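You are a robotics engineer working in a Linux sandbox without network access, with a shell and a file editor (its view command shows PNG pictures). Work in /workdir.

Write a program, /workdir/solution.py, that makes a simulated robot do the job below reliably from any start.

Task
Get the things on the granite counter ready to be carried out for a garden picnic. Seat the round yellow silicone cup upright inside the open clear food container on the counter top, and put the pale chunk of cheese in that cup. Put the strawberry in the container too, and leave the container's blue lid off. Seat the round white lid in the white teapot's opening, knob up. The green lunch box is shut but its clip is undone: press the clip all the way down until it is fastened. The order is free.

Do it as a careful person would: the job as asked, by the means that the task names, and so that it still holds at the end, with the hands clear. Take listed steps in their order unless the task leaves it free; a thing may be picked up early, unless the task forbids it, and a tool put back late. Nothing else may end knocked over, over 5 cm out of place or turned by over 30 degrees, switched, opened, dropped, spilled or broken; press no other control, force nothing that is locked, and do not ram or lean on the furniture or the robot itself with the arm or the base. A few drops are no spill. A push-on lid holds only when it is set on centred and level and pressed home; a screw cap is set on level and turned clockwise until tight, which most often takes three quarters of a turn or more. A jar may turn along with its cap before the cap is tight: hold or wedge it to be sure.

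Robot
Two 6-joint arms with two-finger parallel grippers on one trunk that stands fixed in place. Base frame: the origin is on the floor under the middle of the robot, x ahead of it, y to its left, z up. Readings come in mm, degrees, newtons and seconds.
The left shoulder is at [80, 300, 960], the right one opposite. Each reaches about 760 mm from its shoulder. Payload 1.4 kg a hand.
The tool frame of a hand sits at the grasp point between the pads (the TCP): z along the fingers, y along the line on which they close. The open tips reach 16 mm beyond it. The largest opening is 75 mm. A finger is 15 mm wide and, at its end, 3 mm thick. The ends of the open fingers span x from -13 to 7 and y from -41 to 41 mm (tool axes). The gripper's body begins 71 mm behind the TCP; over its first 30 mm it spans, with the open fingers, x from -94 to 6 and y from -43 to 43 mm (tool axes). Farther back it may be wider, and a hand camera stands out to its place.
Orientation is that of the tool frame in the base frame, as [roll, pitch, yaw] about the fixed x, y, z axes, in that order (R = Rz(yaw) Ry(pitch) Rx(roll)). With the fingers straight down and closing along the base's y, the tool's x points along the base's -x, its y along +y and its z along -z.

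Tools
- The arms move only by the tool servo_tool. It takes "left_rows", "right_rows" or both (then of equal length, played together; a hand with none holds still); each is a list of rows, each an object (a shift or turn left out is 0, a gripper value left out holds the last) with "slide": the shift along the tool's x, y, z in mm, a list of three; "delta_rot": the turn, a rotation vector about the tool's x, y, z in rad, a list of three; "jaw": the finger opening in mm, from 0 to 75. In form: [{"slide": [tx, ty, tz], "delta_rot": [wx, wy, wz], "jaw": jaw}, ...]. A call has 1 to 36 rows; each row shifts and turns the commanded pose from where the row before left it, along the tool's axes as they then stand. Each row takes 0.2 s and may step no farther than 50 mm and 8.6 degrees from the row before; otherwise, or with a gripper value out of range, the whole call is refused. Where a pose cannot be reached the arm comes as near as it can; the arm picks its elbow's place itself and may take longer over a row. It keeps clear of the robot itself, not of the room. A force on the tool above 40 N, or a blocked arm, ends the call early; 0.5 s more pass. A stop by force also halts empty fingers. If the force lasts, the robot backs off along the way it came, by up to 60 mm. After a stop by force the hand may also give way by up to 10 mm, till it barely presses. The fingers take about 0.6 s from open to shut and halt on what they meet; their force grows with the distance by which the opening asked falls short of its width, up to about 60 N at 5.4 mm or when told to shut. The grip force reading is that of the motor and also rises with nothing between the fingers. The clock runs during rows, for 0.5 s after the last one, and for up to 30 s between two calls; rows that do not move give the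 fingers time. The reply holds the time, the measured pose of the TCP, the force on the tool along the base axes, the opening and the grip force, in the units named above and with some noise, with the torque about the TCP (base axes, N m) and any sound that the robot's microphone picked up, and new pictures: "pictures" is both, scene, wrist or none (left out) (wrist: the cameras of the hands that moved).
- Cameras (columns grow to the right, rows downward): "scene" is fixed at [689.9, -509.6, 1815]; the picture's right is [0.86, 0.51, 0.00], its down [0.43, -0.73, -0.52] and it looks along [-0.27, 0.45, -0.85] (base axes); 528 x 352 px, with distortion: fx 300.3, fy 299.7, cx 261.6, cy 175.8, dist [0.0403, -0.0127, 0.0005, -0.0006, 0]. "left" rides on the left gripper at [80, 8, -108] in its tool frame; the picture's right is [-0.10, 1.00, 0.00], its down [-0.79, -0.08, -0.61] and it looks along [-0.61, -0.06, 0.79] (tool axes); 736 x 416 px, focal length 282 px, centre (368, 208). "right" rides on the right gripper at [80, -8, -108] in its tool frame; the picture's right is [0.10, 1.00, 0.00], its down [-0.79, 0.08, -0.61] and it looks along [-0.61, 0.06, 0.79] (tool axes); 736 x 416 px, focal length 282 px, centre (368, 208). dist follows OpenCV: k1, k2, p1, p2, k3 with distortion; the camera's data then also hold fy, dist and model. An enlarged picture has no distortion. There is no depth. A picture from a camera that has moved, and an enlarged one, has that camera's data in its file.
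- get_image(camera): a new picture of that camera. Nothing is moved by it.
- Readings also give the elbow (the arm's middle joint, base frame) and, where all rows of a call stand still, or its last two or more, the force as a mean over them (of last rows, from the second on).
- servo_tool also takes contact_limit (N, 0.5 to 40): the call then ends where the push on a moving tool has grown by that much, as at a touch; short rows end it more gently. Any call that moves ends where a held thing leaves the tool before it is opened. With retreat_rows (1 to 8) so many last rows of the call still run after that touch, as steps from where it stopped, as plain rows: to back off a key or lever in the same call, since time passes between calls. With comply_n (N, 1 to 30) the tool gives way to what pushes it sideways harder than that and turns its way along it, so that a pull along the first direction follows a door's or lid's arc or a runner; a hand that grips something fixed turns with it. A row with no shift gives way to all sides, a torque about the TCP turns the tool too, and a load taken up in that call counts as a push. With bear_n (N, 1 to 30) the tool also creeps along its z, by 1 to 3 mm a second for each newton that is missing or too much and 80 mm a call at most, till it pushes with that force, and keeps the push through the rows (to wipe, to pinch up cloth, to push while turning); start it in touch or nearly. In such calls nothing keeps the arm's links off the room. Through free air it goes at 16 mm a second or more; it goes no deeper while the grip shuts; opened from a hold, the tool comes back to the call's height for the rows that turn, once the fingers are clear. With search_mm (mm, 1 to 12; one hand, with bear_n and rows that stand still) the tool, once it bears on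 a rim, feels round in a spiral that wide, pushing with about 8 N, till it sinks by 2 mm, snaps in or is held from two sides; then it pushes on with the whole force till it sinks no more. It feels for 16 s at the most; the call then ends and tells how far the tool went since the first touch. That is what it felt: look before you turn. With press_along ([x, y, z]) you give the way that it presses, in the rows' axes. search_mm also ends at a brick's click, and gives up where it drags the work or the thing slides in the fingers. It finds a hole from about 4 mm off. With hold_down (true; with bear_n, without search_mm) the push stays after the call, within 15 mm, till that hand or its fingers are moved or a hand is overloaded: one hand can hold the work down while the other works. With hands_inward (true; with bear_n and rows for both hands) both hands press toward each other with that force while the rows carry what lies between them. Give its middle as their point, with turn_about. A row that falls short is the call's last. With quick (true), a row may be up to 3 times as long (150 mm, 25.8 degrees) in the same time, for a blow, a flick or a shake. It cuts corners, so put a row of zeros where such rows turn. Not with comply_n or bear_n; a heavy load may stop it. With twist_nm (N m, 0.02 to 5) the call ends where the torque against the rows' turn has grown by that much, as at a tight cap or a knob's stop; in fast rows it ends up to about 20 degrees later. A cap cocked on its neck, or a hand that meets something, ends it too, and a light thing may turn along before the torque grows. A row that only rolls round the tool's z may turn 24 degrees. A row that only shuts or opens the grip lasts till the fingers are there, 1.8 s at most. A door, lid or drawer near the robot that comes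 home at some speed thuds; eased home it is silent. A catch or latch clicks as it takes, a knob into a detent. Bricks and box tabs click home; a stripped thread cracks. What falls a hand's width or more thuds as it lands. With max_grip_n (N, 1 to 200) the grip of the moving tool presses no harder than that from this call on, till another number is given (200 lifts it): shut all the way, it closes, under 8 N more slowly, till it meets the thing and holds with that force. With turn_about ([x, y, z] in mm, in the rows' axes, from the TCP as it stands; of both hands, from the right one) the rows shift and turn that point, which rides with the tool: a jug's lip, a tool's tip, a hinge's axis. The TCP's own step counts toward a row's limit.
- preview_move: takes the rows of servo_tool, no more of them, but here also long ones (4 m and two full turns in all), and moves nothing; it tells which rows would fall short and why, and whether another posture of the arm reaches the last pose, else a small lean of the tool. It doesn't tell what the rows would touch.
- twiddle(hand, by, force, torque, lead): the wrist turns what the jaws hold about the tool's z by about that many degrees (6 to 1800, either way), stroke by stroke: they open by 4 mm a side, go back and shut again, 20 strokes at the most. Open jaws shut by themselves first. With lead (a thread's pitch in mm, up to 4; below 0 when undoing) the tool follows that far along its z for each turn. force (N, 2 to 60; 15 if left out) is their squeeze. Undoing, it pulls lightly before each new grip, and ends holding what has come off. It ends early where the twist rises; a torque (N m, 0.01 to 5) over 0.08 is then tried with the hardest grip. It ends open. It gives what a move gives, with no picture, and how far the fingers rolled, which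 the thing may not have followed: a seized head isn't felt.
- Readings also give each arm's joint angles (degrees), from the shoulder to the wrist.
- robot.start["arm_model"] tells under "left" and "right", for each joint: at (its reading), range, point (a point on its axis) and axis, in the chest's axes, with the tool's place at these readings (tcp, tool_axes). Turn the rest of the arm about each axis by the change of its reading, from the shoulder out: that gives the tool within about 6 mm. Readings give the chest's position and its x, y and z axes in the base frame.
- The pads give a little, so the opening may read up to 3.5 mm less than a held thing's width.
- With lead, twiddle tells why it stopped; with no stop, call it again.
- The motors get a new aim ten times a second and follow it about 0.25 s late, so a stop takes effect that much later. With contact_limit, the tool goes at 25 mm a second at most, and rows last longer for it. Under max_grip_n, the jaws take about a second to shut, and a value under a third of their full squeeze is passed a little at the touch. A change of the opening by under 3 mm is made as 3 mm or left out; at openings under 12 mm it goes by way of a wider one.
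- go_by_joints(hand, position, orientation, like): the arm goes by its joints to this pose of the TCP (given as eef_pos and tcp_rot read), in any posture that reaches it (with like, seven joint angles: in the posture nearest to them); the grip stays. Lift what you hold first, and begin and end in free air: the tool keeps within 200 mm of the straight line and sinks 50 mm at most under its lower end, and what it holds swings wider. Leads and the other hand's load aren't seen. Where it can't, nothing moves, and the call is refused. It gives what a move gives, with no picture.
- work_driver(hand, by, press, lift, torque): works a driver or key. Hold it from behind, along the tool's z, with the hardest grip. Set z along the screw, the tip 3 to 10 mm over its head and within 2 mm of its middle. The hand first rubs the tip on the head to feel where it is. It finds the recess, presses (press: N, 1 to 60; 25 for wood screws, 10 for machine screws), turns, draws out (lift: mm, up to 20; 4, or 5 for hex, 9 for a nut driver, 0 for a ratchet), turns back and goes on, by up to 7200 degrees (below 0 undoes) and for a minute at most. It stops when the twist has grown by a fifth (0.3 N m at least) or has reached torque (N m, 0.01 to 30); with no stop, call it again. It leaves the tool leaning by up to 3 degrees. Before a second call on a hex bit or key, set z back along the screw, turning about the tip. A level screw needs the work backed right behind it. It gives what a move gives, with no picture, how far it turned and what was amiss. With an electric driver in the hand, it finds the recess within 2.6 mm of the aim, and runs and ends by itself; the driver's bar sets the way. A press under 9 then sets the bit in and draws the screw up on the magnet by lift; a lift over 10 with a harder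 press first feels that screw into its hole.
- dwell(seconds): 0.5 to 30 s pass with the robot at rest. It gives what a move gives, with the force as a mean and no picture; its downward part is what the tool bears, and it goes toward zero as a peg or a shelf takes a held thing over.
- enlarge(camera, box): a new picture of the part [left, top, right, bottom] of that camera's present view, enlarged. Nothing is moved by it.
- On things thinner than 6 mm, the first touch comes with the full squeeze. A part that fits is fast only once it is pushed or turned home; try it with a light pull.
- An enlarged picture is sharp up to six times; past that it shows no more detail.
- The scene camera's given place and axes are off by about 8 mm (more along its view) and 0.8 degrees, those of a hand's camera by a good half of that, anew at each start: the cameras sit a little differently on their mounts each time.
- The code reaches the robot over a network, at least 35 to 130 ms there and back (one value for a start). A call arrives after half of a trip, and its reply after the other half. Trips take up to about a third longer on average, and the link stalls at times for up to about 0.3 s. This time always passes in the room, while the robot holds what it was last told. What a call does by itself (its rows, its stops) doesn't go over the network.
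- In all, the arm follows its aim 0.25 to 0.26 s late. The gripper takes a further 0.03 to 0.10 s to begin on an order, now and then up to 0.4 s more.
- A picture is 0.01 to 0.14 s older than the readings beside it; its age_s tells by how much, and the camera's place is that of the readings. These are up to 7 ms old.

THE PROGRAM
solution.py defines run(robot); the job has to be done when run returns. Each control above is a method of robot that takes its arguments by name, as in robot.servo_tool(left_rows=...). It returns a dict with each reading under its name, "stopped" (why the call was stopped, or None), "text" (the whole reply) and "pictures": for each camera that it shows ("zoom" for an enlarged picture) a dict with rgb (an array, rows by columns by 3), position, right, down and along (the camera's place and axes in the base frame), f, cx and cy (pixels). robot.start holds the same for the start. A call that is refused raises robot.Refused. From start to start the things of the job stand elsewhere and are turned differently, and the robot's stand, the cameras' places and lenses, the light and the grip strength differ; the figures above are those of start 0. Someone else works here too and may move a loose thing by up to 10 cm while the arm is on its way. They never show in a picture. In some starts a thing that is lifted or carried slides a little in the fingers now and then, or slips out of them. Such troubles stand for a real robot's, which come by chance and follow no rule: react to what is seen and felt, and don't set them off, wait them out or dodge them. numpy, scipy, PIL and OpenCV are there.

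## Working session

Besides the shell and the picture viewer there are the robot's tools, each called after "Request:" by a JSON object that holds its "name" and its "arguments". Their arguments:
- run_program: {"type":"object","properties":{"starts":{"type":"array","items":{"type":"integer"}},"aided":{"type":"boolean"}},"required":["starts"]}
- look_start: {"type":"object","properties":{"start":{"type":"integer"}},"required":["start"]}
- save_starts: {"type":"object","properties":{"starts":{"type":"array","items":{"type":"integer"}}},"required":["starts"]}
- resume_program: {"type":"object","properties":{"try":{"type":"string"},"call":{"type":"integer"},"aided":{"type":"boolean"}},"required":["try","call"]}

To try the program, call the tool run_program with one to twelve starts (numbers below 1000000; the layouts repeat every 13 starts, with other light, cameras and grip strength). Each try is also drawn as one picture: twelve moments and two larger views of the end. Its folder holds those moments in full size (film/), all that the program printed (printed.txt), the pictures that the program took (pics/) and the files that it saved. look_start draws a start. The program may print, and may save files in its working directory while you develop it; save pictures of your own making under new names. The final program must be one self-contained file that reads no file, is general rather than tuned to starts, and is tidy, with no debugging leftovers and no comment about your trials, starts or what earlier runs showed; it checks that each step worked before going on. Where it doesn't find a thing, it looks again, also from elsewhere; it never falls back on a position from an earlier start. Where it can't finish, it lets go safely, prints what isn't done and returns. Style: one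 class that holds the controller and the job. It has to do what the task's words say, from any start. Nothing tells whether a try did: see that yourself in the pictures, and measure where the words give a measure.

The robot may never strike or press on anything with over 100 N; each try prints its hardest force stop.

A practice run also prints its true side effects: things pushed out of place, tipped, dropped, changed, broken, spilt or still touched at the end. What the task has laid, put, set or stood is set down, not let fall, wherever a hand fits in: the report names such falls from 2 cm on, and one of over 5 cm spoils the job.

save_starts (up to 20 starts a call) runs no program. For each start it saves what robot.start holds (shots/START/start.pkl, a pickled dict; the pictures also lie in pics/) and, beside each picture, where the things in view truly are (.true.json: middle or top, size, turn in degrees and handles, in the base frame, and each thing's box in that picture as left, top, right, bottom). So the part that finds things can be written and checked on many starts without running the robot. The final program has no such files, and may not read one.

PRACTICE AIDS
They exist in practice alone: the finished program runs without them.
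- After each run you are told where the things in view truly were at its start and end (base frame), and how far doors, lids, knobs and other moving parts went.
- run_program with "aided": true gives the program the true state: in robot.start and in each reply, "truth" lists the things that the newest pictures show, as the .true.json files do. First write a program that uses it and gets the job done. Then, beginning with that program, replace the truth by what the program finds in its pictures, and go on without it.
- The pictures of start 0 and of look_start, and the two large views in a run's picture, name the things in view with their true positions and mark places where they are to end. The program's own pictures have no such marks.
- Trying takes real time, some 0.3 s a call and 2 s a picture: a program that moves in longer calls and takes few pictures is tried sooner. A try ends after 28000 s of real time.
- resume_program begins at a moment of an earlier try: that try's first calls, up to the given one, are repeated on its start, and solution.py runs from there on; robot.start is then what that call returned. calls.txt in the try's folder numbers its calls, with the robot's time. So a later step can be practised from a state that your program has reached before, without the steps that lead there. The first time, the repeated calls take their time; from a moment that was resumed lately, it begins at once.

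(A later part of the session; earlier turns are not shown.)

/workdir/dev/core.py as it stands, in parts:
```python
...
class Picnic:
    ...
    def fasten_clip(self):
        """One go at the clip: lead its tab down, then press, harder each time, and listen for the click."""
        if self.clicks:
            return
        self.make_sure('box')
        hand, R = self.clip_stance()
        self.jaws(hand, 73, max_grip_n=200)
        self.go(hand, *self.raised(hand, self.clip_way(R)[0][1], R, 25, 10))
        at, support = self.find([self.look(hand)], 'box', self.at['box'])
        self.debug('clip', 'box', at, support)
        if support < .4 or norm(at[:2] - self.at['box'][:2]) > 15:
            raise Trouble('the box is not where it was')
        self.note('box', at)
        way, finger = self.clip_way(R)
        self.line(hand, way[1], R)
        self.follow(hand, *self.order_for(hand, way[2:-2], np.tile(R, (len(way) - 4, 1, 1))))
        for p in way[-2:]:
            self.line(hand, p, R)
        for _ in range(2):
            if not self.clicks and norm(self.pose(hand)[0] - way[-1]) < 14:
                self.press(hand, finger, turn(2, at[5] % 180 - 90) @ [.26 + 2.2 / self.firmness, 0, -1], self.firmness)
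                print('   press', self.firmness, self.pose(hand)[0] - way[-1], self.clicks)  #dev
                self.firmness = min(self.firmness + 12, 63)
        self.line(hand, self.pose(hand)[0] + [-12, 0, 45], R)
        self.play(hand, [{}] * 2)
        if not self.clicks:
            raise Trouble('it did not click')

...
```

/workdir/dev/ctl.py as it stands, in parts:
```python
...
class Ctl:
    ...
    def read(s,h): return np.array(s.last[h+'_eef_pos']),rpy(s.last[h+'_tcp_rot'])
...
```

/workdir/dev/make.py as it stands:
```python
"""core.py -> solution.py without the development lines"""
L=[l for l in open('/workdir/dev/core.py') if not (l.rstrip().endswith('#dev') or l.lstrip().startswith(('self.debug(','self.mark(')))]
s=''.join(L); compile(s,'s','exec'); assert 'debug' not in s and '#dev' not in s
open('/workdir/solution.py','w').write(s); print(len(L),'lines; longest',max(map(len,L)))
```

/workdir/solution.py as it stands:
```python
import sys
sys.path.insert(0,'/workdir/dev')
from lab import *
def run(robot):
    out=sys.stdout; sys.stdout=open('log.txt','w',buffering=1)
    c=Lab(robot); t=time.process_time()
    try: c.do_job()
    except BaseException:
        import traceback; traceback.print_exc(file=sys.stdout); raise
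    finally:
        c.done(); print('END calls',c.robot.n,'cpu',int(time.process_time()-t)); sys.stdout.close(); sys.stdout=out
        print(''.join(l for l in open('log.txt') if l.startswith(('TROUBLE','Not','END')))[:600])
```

```bash
cd /workdir && sed -i 's/self.firmness = min(self.firmness + 12, 63)/self.firmness = min(self.firmness + 12, 57)/' dev/core.py && cp dev/core.py dev/core_v13.py && python3 dev/make.py && grep -n "print" solution.py && sed -n 600,1050p dev/core.py
```

```text
1642 lines; longest 121
1625:            print(f'Nothing is done: {why}.')
1638:                print(f'Not done: {what} ({why}).')
    def calibrate(self, hand, shots):
        """Find the camera's seat on the hand from the fingers' edges in (picture, opening) shots."""
        picture = shots[0][0]
        C = spin(unspin(self.reading(hand)[1].T @ np.c_[picture['right'], picture['down'], picture['along']]))
        origin, centre = np.array([80, 8 * SIDE[hand], -108.0]), np.array([picture['cx'], picture['cy']]) - .5

        def pixels(points, shift, twist=(0, 0, 0)):
            d = ((points - origin) @ C - shift) @ spin(twist)
            return d[..., :2] / d[..., 2:] * picture['f'] + centre

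        z, x = np.linspace(14, -45, 30), np.linspace(-4, -40, 20)
        outlines = []
        for shot, gap in shots:
            outer = np.c_[np.full(30, 6.3), gap / 2 + np.interp(z, FINGER_Z, FINGER_THICK), z]
            inner = np.c_[x, gap / 2 - .7 - .052 * x, np.interp(x, BACK_X, BACK_Z)]
            tip = np.array([[6.5, gap / 2 + .8, 16], [6.5, gap / 2 + 1.2, 16]])
            points, normals = [], []
            for side in (1, -1):
                for curve, outward in ((outer, side), (inner, -side), (tip, 0)):
                    points.append(curve * [1, side, 1])
                    n = np.gradient(pixels(points[-1], 0), axis=0)[:, ::-1] * [1, -1]
                    normals.append(n / norm(n)[:, None] * np.sign(n[:, :1]) * outward if outward else [[0, -1]] * 2)
            outlines.append((np.vstack(points), np.vstack(normals), blur(np.sqrt(shot['rgb'].max(2) * 1.0), .7)))
        across = np.arange(-12, 12.1, .6)
        shifts = np.stack(np.meshgrid(across, across, np.arange(-24, 25, 1.5)), -1).reshape(-1, 41, 1, 3)
        scores = np.zeros(shifts.shape[:2])
        for points, n, grey in outlines:
            u = pixels(points[::2], shifts).reshape(len(shifts), -1, 2)
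            step = 2 * np.tile(n[::2], (41, 1))
            rise = np.clip(sample(grey, u + step) - sample(grey, u - step), -1, 2)
            scores += rise.reshape(len(shifts), 41, -1).mean(2)
        seat = np.r_[shifts.reshape(-1, 3)[scores.argmax()], 0, 0, 0]
        for reach in (4, 2, 2):
            t, seen = np.arange(-reach, reach + .01, .1), []
            for points, n, grey in outlines:
                u = pixels(points, seat[:3], seat[3:])[:, None] + n[:, None] * t[:, None]
                rise = sample(grey ** 2, u + .7 * n[:, None]) - sample(grey ** 2, u - .7 * n[:, None])
                i = rise.argmax(1)
                ok = (rise.max(1) > 8) & (i > 0) & (i < len(t) - 1)
                seen.append((points[ok], u[ok, i[ok]], n[ok]))
            points, u, n = map(np.vstack, zip(*seen))
            seat = optimize.least_squares(
                lambda s: np.r_[((pixels(points, s[:3], s[3:]) - u) * n).sum(1), s[:3] / 8, s[3:] / .6],
                seat, loss='soft_l1', f_scale=.4).x
        self.mount[hand] = origin + C @ seat[:3], C @ spin(seat[3:])

    def view_of(self, hand, picture):
        """A hand camera's picture with the camera's likely pose and the hand masked out."""
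        p, R = self.pose(hand)
        origin, C = self.mount[hand]
        K = np.array([[picture['f'], 0, picture['cx'] - .5], [0, picture['f'], picture['cy'] - .5], [0, 0, 1]])
        view = SimpleNamespace(hand=hand, q=self.posture(hand) - self.lag[hand], rgb=picture['rgb'], K=K,
                               p=p + R @ origin, C=R @ C, sure=False)
        g = self.gap(hand) / 2
        finger = np.array([[7, g - 1, 17], [7, g + 3, 17], [-5, g - 1, 16], [7, g + 24, -46], [7, g + 24, -62],
                           [-40, g + 24, -62], [-70, g, -55], [-22, g - 1, 2], [7, g, -62]])
        body = np.array([[7, -50, -53], [7, 50, -53], [-60, 50, -110], [-60, -50, -110]])
        free = np.full(view.rgb.shape[:2], 255, np.uint8)
        for part in (finger, finger * [1, -1, 1], body):
            cv2.fillConvexPoly(free, cv2.convexHull(project(view, part @ R.T + p).astype(np.int32)), 0)
        view.free = cv2.erode(free, np.ones((5, 5), np.uint8))
        view.grey = np.log(view.rgb.mean(2, dtype=np.float32) + 10)
        return view

    @staticmethod
    def flatten(view, image, grid, size, height=0.0):
        """A picture drawn as a map of a level plane, and the mm that one of its pixels covers there."""
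        H = plane_to_picture(view, height) @ grid
        flat = cv2.warpPerspective(image, H, size, flags=cv2.WARP_INVERSE_MAP | cv2.INTER_LINEAR,
                                   borderMode=cv2.BORDER_REPLICATE)
        free = cv2.warpPerspective(view.free, H, size, flags=cv2.WARP_INVERSE_MAP) > 0
        dx = (grid[0, 0] * np.arange(size[0]) + grid[0, 2] - view.p[0]).astype(np.float32)
        dy = (grid[1, 1] * np.arange(size[1]) + grid[1, 2] - view.p[1]).astype(np.float32)[:, None]
        drop = max(view.p[2] - TOP - height, 1e-3)
        depth = dx * view.C[0, 2] + dy * view.C[1, 2] - drop * view.C[2, 2]
        grain = depth * np.sqrt(dx * dx + dy * dy + drop ** 2) / drop / view.K[0, 0]
        return flat, np.where(free & (depth > 20), grain, 1e6)

    def speckle(self, view):
        """The granite's pattern as this view shows it from above, and its weight."""
        flat, grain = self.flatten(view, view.grey, FINE, FINE_SIZE)
        flat = blur(flat, .7) - blur(flat, 4)
        usable = grain < 5
        return (flat / (np.sqrt(blur(flat * flat, 5)) + .02) * usable).astype(np.float32), \
            (usable / (1 + grain ** 2)).astype(np.float32)

    @staticmethod
    def match(first, second, search, most=150):
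        """Places on two maps of the granite that show the same spot."""
        half, s = 12, int(search / FINE[0, 0])
        shared = ((first[1] > 0) & (second[1] > 0)).astype(np.uint8)
        shared = cv2.erode(shared, np.ones((2 * half + 1,) * 2, np.uint8), borderValue=0)
        step = int(np.clip(np.sqrt(shared.sum() / most), 7, 20))
        padded, found = np.pad(second[0], s), []
        for j, i in np.argwhere(shared[::step, ::step]) * step:
            c = cv2.matchTemplate(padded[j - half:j + half + 2 * s + 1, i - half:i + half + 2 * s + 1],
                                  first[0][j - half:j + half + 1, i - half:i + half + 1], cv2.TM_CCOEFF_NORMED)
            _, best, _, (x, y) = cv2.minMaxLoc(c)
            if best > .5 and 0 < x < 2 * s and 0 < y < 2 * s:
                peak_x, peak_y = 2 * best - c[y, x - 1] - c[y, x + 1], 2 * best - c[y - 1, x] - c[y + 1, x]
                if min(peak_x, peak_y) > .04:
                    found.append([i, j, i + x - s + (c[y, x + 1] - c[y, x - 1]) / 2 / peak_x,
                                  j + y - s + (c[y + 1, x] - c[y - 1, x]) / 2 / peak_y])
        if len(found) < 10:
            return None
        a, b = mapped(FINE, np.array(found)[:, :2]), mapped(FINE, np.array(found)[:, 2:])
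        H, agree = cv2.findHomography(a, b, cv2.RANSAC, 2.5, maxIters=5000)
        return None if H is None or agree.sum() < 10 else (a[agree[:, 0] > 0], b[agree[:, 0] > 0])

    def knit(self, views):
        """Move the views' poses till all of them show one and the same counter top."""
        expected = [(view.p, view.C) for view in views]
        pull = np.array([1 / 8] * 3 + [1 / 3] * 3) ** 2
        for search in (60, 25, 5):
            maps, ties = [self.speckle(view) for view in views], []
            for i in range(len(views)):
                for j in range(i):
                    pair = self.match(maps[i], maps[j], search)
                    if pair:
                        ties.append((i, j, mapped(plane_to_picture(views[i]), pair[0]),
                                     mapped(plane_to_picture(views[j]), pair[1])))
            for slack in (5, 5, 5, 1, 1, 1):
                Hs = [[plane_to_picture(view, 0, nudge) for nudge in np.vstack([np.zeros(6), np.eye(6) * .01])]
                      for view in views]
                A = np.diag(np.tile(pull, len(views)))
                b = -np.concatenate([pull * np.r_[view.p - p, unspin(view.C @ C.T)]
                                     for view, (p, C) in zip(views, expected)])
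                for i, j, u, w in ties:
                    steps = [Hs[j][0] @ np.linalg.inv(H) for H in Hs[i]]
                    steps += [H @ np.linalg.inv(Hs[i][0]) for H in Hs[j][1:]]
                    miss = np.array([np.c_[mapped(H, u) - w, mapped(np.linalg.inv(H), w) - u] for H in steps])
                    miss /= 1.5 * np.sqrt(1 + (norm(miss[0])[:, None] / slack) ** 2)
                    J = (miss[1:] - miss[0]).reshape(12, -1) / .01
                    own = np.r_[6 * i:6 * i + 6, 6 * j:6 * j + 6]
                    A[np.ix_(own, own)] += J @ J.T
                    b[own] -= J @ miss[0].ravel()
                for view, nudge in zip(views, np.linalg.solve(A, b).reshape(-1, 6)):
                    view.p, view.C = view.p + nudge[:3], spin(nudge[3:]) @ view.C
        for k, view in enumerate(views):
            view.granite = np.vstack([np.zeros((0, 2))] + [tie[2 + tie[:2].index(k)] for tie in ties if k in tie[:2]])
            view.sure = len(view.granite) >= 40
            view.doubt = np.diag([.3] * 3 + [.08] * 3) ** 2

    def arm_misfit(self, hand, errors, fixes, scale=1.0):
        """How far the camera poses that were seen lie from those of the arm's model."""
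        p, R = bent_pose(hand, np.array([fix.q for fix in fixes]), errors)
        origin, C = self.mount[hand]
        pivot = np.array([500, 0, TOP])
        seen = (np.array([fix.p for fix in fixes]) - pivot) * scale + pivot
        miss = np.c_[p + R @ origin - seen, unspin(R @ C @ flip(np.array([fix.C for fix in fixes])))]
        return np.r_[np.concatenate([fix.weight @ m for fix, m in zip(fixes, miss)]), errors / ARM_SPREAD]

    @staticmethod
    def weighed(view, roughness):
        doubt = view.doubt + np.diag([roughness] * 3 + [roughness / 4] * 3) ** 2
        return SimpleNamespace(q=view.q, p=view.p, C=view.C, doubt=view.doubt,
                               weight=np.linalg.inv(np.linalg.cholesky(doubt)))

    def map_counter(self, views):
        """From the survey's views: the granite's map, the arms' errors and the counter's front edge."""
        self.knit(views)
        views = [view for view in views if view.sure]
        for hand in SIDE:
            self.fixes[hand] = [self.weighed(view, .7) for view in views if view.hand == hand]
            if len(self.fixes[hand]) < 2:
                raise Trouble('the counter top was not recognised')
        n = len(ARM_SPREAD)
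        x = optimize.least_squares(
            lambda x: np.r_[self.arm_misfit('left', x[:n], self.fixes['left'], 1 + x[-1] / 100),
                            self.arm_misfit('right', x[n:-1], self.fixes['right'], 1 + x[-1] / 100), x[-1] / .5],
            np.zeros(2 * n + 1)).x
        self.errors = {'left': x[:n], 'right': x[n:-1]}
        for item in views + self.fixes['left'] + self.fixes['right']:
            item.p = item.p + (item.p - [500, 0, TOP]) * x[-1] / 100
        maps = [self.speckle(view) for view in views]
        agree, count = 0, 1e-6
        for i, (pattern, weight) in enumerate(maps):
            self.add_to_map(pattern, weight)
            for other, other_weight in maps[:i]:
                agree = agree + (pattern * other * weight * other_weight).sum(0)
                count = count + (weight * other_weight).sum(0)
        agree = agree / (count + 1)
        self.edge = FINE[0, 2] + FINE[0, 0] * np.argmin(np.cumsum(agree[:240] - np.percentile(agree[:300], 80) / 2))
        for view in views:
            self.add_cues(view)
        return views

    def add_to_map(self, pattern, weight):
        weight = np.minimum(weight, .5) ** 2
        self.texture = (self.texture * self.cover + pattern * weight) / (self.cover + weight + 1e-9)
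        self.cover = self.cover + weight

    def register(self, view):
        """Fix a view's pose against the granite's map."""
        def misfit(nudge, spots):
            seen = mapped(np.linalg.inv(plane_to_picture(view, 0, nudge)), view.granite)
            return np.r_[(seen - spots).ravel() / .6, nudge[:3] / 5, nudge[3:] / 1.5]

        p0, C0 = view.p, view.C
        cover = self.cover * (FINE[0, 0] * np.arange(FINE_SIZE[0]) + FINE[0, 2] > self.edge)
        for rise in (0, -8, 8, -16):
            view.p, view.C = p0 + rise * UP, C0
            for search, least in ((45, 10), (12, 15), (5, 20)):
                pair = self.match(self.speckle(view), (self.texture, cover), search, 400)
                if pair is None or len(pair[0]) < least:
                    break
                view.granite = mapped(plane_to_picture(view), pair[0])
                view.p, view.C = p0, C0
                fit = optimize.least_squares(misfit, np.zeros(6), loss='soft_l1', args=(pair[1],))
                view.p, view.C = p0 + fit.x[:3], spin(fit.x[3:]) @ C0
            else:
                if norm(fit.x[:3]) < 30 and norm(fit.x[3:]) < 6:
                    view.doubt, view.sure = 2 * np.linalg.inv(fit.jac.T @ fit.jac), True
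                    return
        view.p, view.C = p0, C0

    def look(self, hand):
        """Take a picture, and learn from it where the hand truly is; if that is far off, it may still be settling."""
        for again in (False, True):
            view = self.view_of(hand, self.snap(hand))
            expected = view.p
            if view.p[2] > TOP + 25:
                self.register(view)
            if again or norm(view.p - expected) < 4:
                break
            self.play(hand, [{}] * 6)
        if view.sure:
            fixes = self.fixes[hand][-24:] + [self.weighed(view, .1)]
            self.errors[hand] = optimize.least_squares(lambda x: self.arm_misfit(hand, x, fixes), self.errors[hand]).x
            self.fixes[hand].append(self.weighed(view, .7))
        self.add_cues(view)
        return view

    # -------------------------------------------------------- finding the things

    def add_cues(self, view):
        """Colour cues against the granite's own colour, and where each thing's colour shows."""
        if view.sure:
            self.white[view.hand] = np.median(sample(np.log(blur(view.rgb, 4) + 8), view.granite[None, :3000])[0], 0)
        level = np.log(blur(view.rgb, .7) + 8) - self.white[view.hand]
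        r, g, b = np.moveaxis(np.exp(level), 2, 0)
        warm, gold, light = level[..., 0] - level[..., 1], level[..., 1] - level[..., 2], level.mean(2)
        pale, cool = gold - 1.15 * warm, -warm - gold
        if view.sure:
            cool = cool - self.light_on_granite(view, cool)
        view.cues = {'cool': cool / .15, 'pale': ramp(pale, -.3, .25) * 2.75 - 1.25 * ramp(pale, .4, .7),
                     'yellow': ramp(gold - abs(warm - .2), .2, 1) + ramp(r + g - 2 * b, -.5, .6), 'red': warm / .7,
                     'green': (2.15 * g - b - 1.15 * r) / .55}
        coloured = ((abs(pale) > .13) | (cool > .45)).astype(np.uint8)
        coloured = cv2.morphologyEx(coloured, cv2.MORPH_OPEN, np.ones((2, 2)))
        leafy = ((warm < -.08) & (gold > .2)).astype(np.uint8)
        view.clear = {cue: view.free for cue in view.cues}
        for cue, other in (('cool', coloured), ('red', leafy)):
            view.clear[cue] = view.free * (1 - cv2.dilate(other, np.ones((3, 3))))
        grey = ramp(cool, .03, .13) * (1 - coloured)
        view.shows = {
            'box': ramp(-warm, .03, .12) * ramp(gold, .15, .35),
            'cup': ramp(gold, .55, .85) * ramp(-abs(warm - .2), -.4, -.25),
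            'berry': ramp(warm, .2, .45) * ramp(warm - gold, .1, .3),
            'cheese': ramp(pale, .08, .16) * ramp(-pale, -.5, -.38) * ramp(warm, -.14, -.08),
            'teapot': grey * ramp(light, -.4, 0), 'lid': grey * ramp(light, 0, .2), 'container': grey}

    @staticmethod
    def light_on_granite(view, tint):
        """The smooth part of a tint that comes from the light, judged at the spots known to be granite."""
        H = plane_to_picture(view)
        spots, values = mapped(np.linalg.inv(H), view.granite), sample(blur(tint, 3), view.granite[None])[0]
        low, high = np.percentile(spots, (2, 98), axis=0)

        def terms(places):
            x, y = np.moveaxis((np.clip(places, low, high) - (low + high) / 2) / 200, -1, 0)
            return np.stack([np.ones_like(x), x, y, x * x, x * y, y * y], -1)

        A, weight = terms(spots), np.ones(len(spots))
        for _ in range(8):
            field = np.linalg.solve((A.T * weight) @ A + .3 * np.eye(6), (A.T * weight) @ values)
            miss = values - A @ field
            weight = 1 / (1 + (miss / np.where(miss > 0, .02, .05)) ** 2)
        return cv2.warpPerspective((terms(CELLS) @ field).astype(np.float32), H @ COARSE, tint.shape[::-1],
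                                   borderMode=cv2.BORDER_REPLICATE)

    def evidence(self, views, name, heights):
        """A map of how much of a thing's colour the views show at these heights."""
        total, count = 0, .5
        for view in views:
            for height in heights:
                flat, grain = self.flatten(view, blur(view.shows[name], 1.2), COARSE, COARSE_SIZE, height)
                total, count = total + flat * (grain < 14) / len(heights), count + (grain < 14) / len(heights)
        return (total / count).astype(np.float32)

    def likely_places(self, views, name, near=None, within=130):
        """The places, best first, where a blob of the thing's colour and size stands."""
        thing = THINGS[name]
        x, y = CELLS[..., 0], CELLS[..., 1]
        r = np.hypot(*np.mgrid[-38:39, -38:39]) * COARSE[0, 0]
        disc, ring = r <= thing.radius, abs(r - 1.5 * thing.radius - 12) < 10
        score = cv2.filter2D(self.evidence(views, name, thing.heights), -1, disc / disc.sum() - .7 * ring / ring.sum())
        allowed = x > self.edge + thing.radius / 2
        if near is not None:
            allowed &= np.hypot(x - near[0], y - near[1]) < within
        for other, at in self.at.items():
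            if other != name and near is None and {name, other} not in [{'container', inner} for inner in CONTENTS]:
                allowed &= np.hypot(x - at[0], y - at[1]) > .7 * (THINGS[other].radius + thing.radius)
        peaks = allowed & (score > .08) & (score == ndimage.maximum_filter(score, 9))
        return np.c_[x[peaks], y[peaks]][np.argsort(-score[peaks])[:3]]

    @staticmethod
    def contour(view, points, most):
        """Spots along a hull's outline, each as a blend of two of its points, with their outward normals."""
        u = project(view, points)
        i = cv2.convexHull(u.astype(np.float32), returnPoints=False)[:, 0]
        j = np.roll(i, -1)
        side = u[j] - u[i]
        length = norm(side) + 1e-9
        start = np.r_[0, np.cumsum(length)]
        s = np.linspace(0, start[-1], int(np.clip(start[-1] / 3, 16, most)), endpoint=False)
        k = np.searchsorted(start, s, 'right') - 1
        part = ((s - start[k]) / length[k])[:, None]
        return lambda p: p[i[k]] * (1 - part) + p[j[k]] * part, side[k, ::-1] * [1, -1] / length[k, None]

    def scan(self, views, name, place):
        """The pose near a rough place at which a thing's outline meets the strongest edges."""
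        thing = THINGS[name]
        step = 2 + thing.radius / 15
        shifts = np.c_[np.mgrid[-6:7, -6:7].reshape(2, -1).T * step, np.zeros(169)]
        scores = np.zeros((len(thing.yaws), len(shifts)))
        for view in views:
            depth = (np.r_[place, TOP] - view.p) @ view.C[:, 2]
            if depth < thing.radius:
                continue
            across = max(1.5, step * view.K[0, 0] / depth)
            cue = blur(view.cues[thing.cue], across / 2)
            for score, yaw in zip(scores, thing.yaws):
                points = placed(thing.hull, standing(*place, yaw))
                spots, normal = self.contour(view, points, 48)
                u = project(view, spots(points) + shifts[:, None])
                inner, outer = u - across * normal, u + across * normal
                clear = np.minimum(*(sample(view.clear[thing.cue], w) for w in (inner, outer))) > 250
                score += (np.clip(sample(cue, inner) - sample(cue, outer), -.3, .7) * clear).mean(1)
        k, i = np.unravel_index(scores.argmax(), scores.shape)
        return standing(*place + shifts[i, :2], thing.yaws[k])

    def hidden(self, view, name, spots):
        """Which spots of a thing lie behind other things."""
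        way = view.p - spots
        along = np.arange(3, min(norm(way).min(), 180), 2)
        rays = spots[:, None] + (way / norm(way)[:, None])[:, None] * along[:, None]
        return self.room(rays, (name, 'counter')).min(1, initial=1) < 0

    def outline(self, view, name, points, search):
        """Seek the edges of a thing's outline in a view, up to so many mm from where its hull's points put them."""
        cue = THINGS[name].cue
        depth = (points - view.p) @ view.C[:, 2]
        if depth.min() < 15:
            return None
        spots, normal = self.contour(view, points, 120)
        on = project(view, spots(points))
        reach = np.clip(np.ceil(search * view.K[0, 0] / depth.mean()), 2, 60)
        t = np.arange(-reach - 2, reach + 2.01, .5)
        probes = on[:, None] + normal[:, None] * t[:, None]
        windows = np.lib.stride_tricks.sliding_window_view
        clear = windows(sample(view.clear[cue], probes) > 250, 9, 1).all(2)
        clear &= ~self.hidden(view, name, spots(points))[:, None]
        step = np.array([.3, .6, 1, .8, 0, -.8, -1, -.6, -.3]) / 2.7
        drop = windows(sample(view.cues[cue], probes), 9, 1) @ step * clear
        t = t[4:-4]
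        best = np.clip((drop * (1 - .3 * (t / reach) ** 2)).argmax(1), 1, len(t) - 2)
        a, b, c = (drop[np.arange(len(on)), best + d] for d in (-1, 0, 1))
        offset = t[best] + .25 * np.clip((c - a) / np.maximum(2 * b - a - c, 1e-6), -1, 1)
        weight = np.minimum(b / .6, 1) * (b >= np.maximum(a, c)) * (b > .2)
        return SimpleNamespace(view=view, spots=spots, normal=normal, edge=on + normal * offset[:, None],
                               weight=weight, open=clear[:, len(t) // 2],
                               near=abs(offset) < 1 + 1.2 * view.K[0, 0] / depth.mean())

    def fit(self, views, name, shape, count, searches):
        """Fit a thing's hull shape(x), whose `count` values scatter by 1 about 0, to its outlines.

        Gives x, the share of the outline that is borne out, and how much of it shows.
        """
        x = np.zeros(count)
        for search in searches + (3,):
            lines = [line for line in (self.outline(view, name, shape(x), search) for view in views)
                     if line and line.open.sum() > 3]
            if not lines:
                return x, 0.0, 0.0

            def misfit(y):
                points = shape(y)
                return np.concatenate([
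                    ((project(n.view, n.spots(points)) - n.edge) * n.normal).sum(1) * n.weight for n in lines] + [y])

            x = optimize.least_squares(misfit, x, loss='cauchy', f_scale=max(.7, search / 4), max_nfev=12).x
        support = sum((n.weight * n.near * n.open).sum() for n in lines) / sum(n.open.sum() for n in lines)
        return x, support, sum(n.open.mean() for n in lines)

    def refine(self, views, name, at, searches=(8, 4), rise=0, tilt=0):
        """A thing's pose near `at`, with so much freedom to rise and tilt, and how well its outline bears that out."""
        thing = THINGS[name]
        spread = np.array([30, 30, rise, tilt, tilt, 30 * thing.core.any()])
        loose = np.diag(spread)[spread > 0]
        x, support, shown = self.fit(views, name, lambda x: placed(thing.hull, at + x @ loose), len(loose), searches)
        return at + x @ loose, support * (shown > .3)

    def find(self, views, name, near=None):
        """Where a thing stands, or None, and how well its outline bears that out."""
        rise = 0 if any(view.sure for view in views) else 10
        tries = [self.refine(views, name, near, rise=rise)] if near is not None else []
        if not tries or tries[0][1] < .55:
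            for place in self.likely_places(views, name, near):
                at, support = self.refine(views, name, self.scan(views, name, place), (10, 5), rise)
                if near is None:
                    shares = [self.filled(view, name, at) for view in views if (at[:3] - view.p) @ view.C[:, 2] > 30]
                    tries.append((at, support * ramp(np.median([share for share in shares if share] or 0), .1, .4)))
                elif norm(at[:2] - near[:2]) > 8:
                    at[5] = near[5] + ((at[5] - near[5] + 90) % 180 - 90) * THINGS[name].core.any()
                    tries.append((at, support - .1))
        return max(tries, key=lambda fit: fit[1], default=(None, 0.0))

    def leaning_cup(self, views, at):
        """The pose near `at` that fits the cup best if it may lean any way."""
        guesses = [at] + [at + np.r_[R @ [0, 5, 10], R @ [25, 0, 0]] for R in turn(2, np.arange(0, 360, 45))]
        return max((self.refine(views, 'cup', guess, rise=6, tilt=10) for guess in guesses), key=lambda fit: fit[1])

    @staticmethod
    def silhouette(view, name, at):
        """The pixels of a view that a thing at this pose covers."""
        area, points = np.zeros_like(view.free), placed(THINGS[name].hull, at)
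        points = points[(points - view.p) @ view.C[:, 2] > 5]
        if len(points):
            cv2.fillConvexPoly(area, cv2.convexHull(project(view, points).astype(np.int32)), 1)
        return area > 0

    def filled(self, view, name, at):
        """The share of a thing's silhouette that shows its colour."""
        area = self.silhouette(view, name, at) & (view.free > 0)
        return view.shows[name][area].sum() / (area.sum() + 20)

    def beside(self, view, name, at):
        """A view in which no white thing's edges are sought where a thing at this pose shows."""
        clear = view.clear['cool'] * ~self.silhouette(view, name, at)
        return SimpleNamespace(**{**vars(view), 'clear': {**view.clear, 'cool': clear}})

    def teapot_yaw(self, views, at):
        """The heading of the teapot's handle."""
        yaws = np.arange(0, 360, 3.0)
        points = THINGS['teapot'].extras[:, :3] @ flip(turn(2, yaws)) + at[:3]
        total, count = 0, 1e-6
        for view in views:
            u = project(view, points)
            seen = sample(view.free * ~self.silhouette(view, 'teapot', at), u) > 250
            total, count = total + (sample(view.shows['teapot'], u) - .4) * seen, count + seen
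```

```bash
cd /workdir && cp solution.py dev/solution_v13.py && python3 -c "
import ast;ast.parse(open('/workdir/solution.py').read())" && tail -45 solution.py
```

```text
    def press(self, hand, point, direction, force):
        """Push with a force at a point of the tool for a moment, by asking the soft joints to go beyond it and back."""
        q = self.posture(hand)
        p, R = links(hand, q + np.vstack([np.zeros(6), np.eye(6) * .1]))[4:]
        spots = p + R @ point
        strain = np.degrees((spots[1:] - spots[0]) @ direction / np.radians(100) / STIFFNESS)
        rise = np.r_[np.linspace(0, 23, 7), 23, 12 + force / 1.8, force]
        forces = np.r_[rise, rise[::-1]]
        with suppress(Trouble):
            self.play(hand, self.rows(*links(hand, q + np.outer(forces, strain))[4:]), quick=True)

    # ----------------------------------------------------------------- the job

    def insist(self, things, step, goes):
        """Try a step till it works; gives what was wrong the last time if it never does."""
        for _ in range(goes):
            try:
                return step()
            except Exception as trouble:
                reason = str(trouble) or repr(trouble)
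            self.recover()
            self.doubted.update(things)
        return reason

    def do_job(self):
        why = self.insist((), self.survey, 2)
        if why:
            print(f'Nothing is done: {why}.')
            return
        undone = {}
        for name in ('lid', *CONTENTS):
            host = HANDLING[name].host
            undone[f'the {name} is not in the {host}'] = self.insist((name, host), lambda: self.bring(name), 6)
        undone['the container is not back in its place'] = self.insist(('container',), self.return_container, 3)
        self.clicks = 0
        undone['the clip is not fastened'] = self.insist(('box',), self.fasten_clip, 4)
        for hand in SIDE:
            undone[f'the {hand} hand is not clear'] = self.insist((), lambda: self.park(hand), 2)
        for what, why in undone.items():
            if why:
                print(f'Not done: {what} ({why}).')


def run(robot):
    Picnic(robot).do_job()
```

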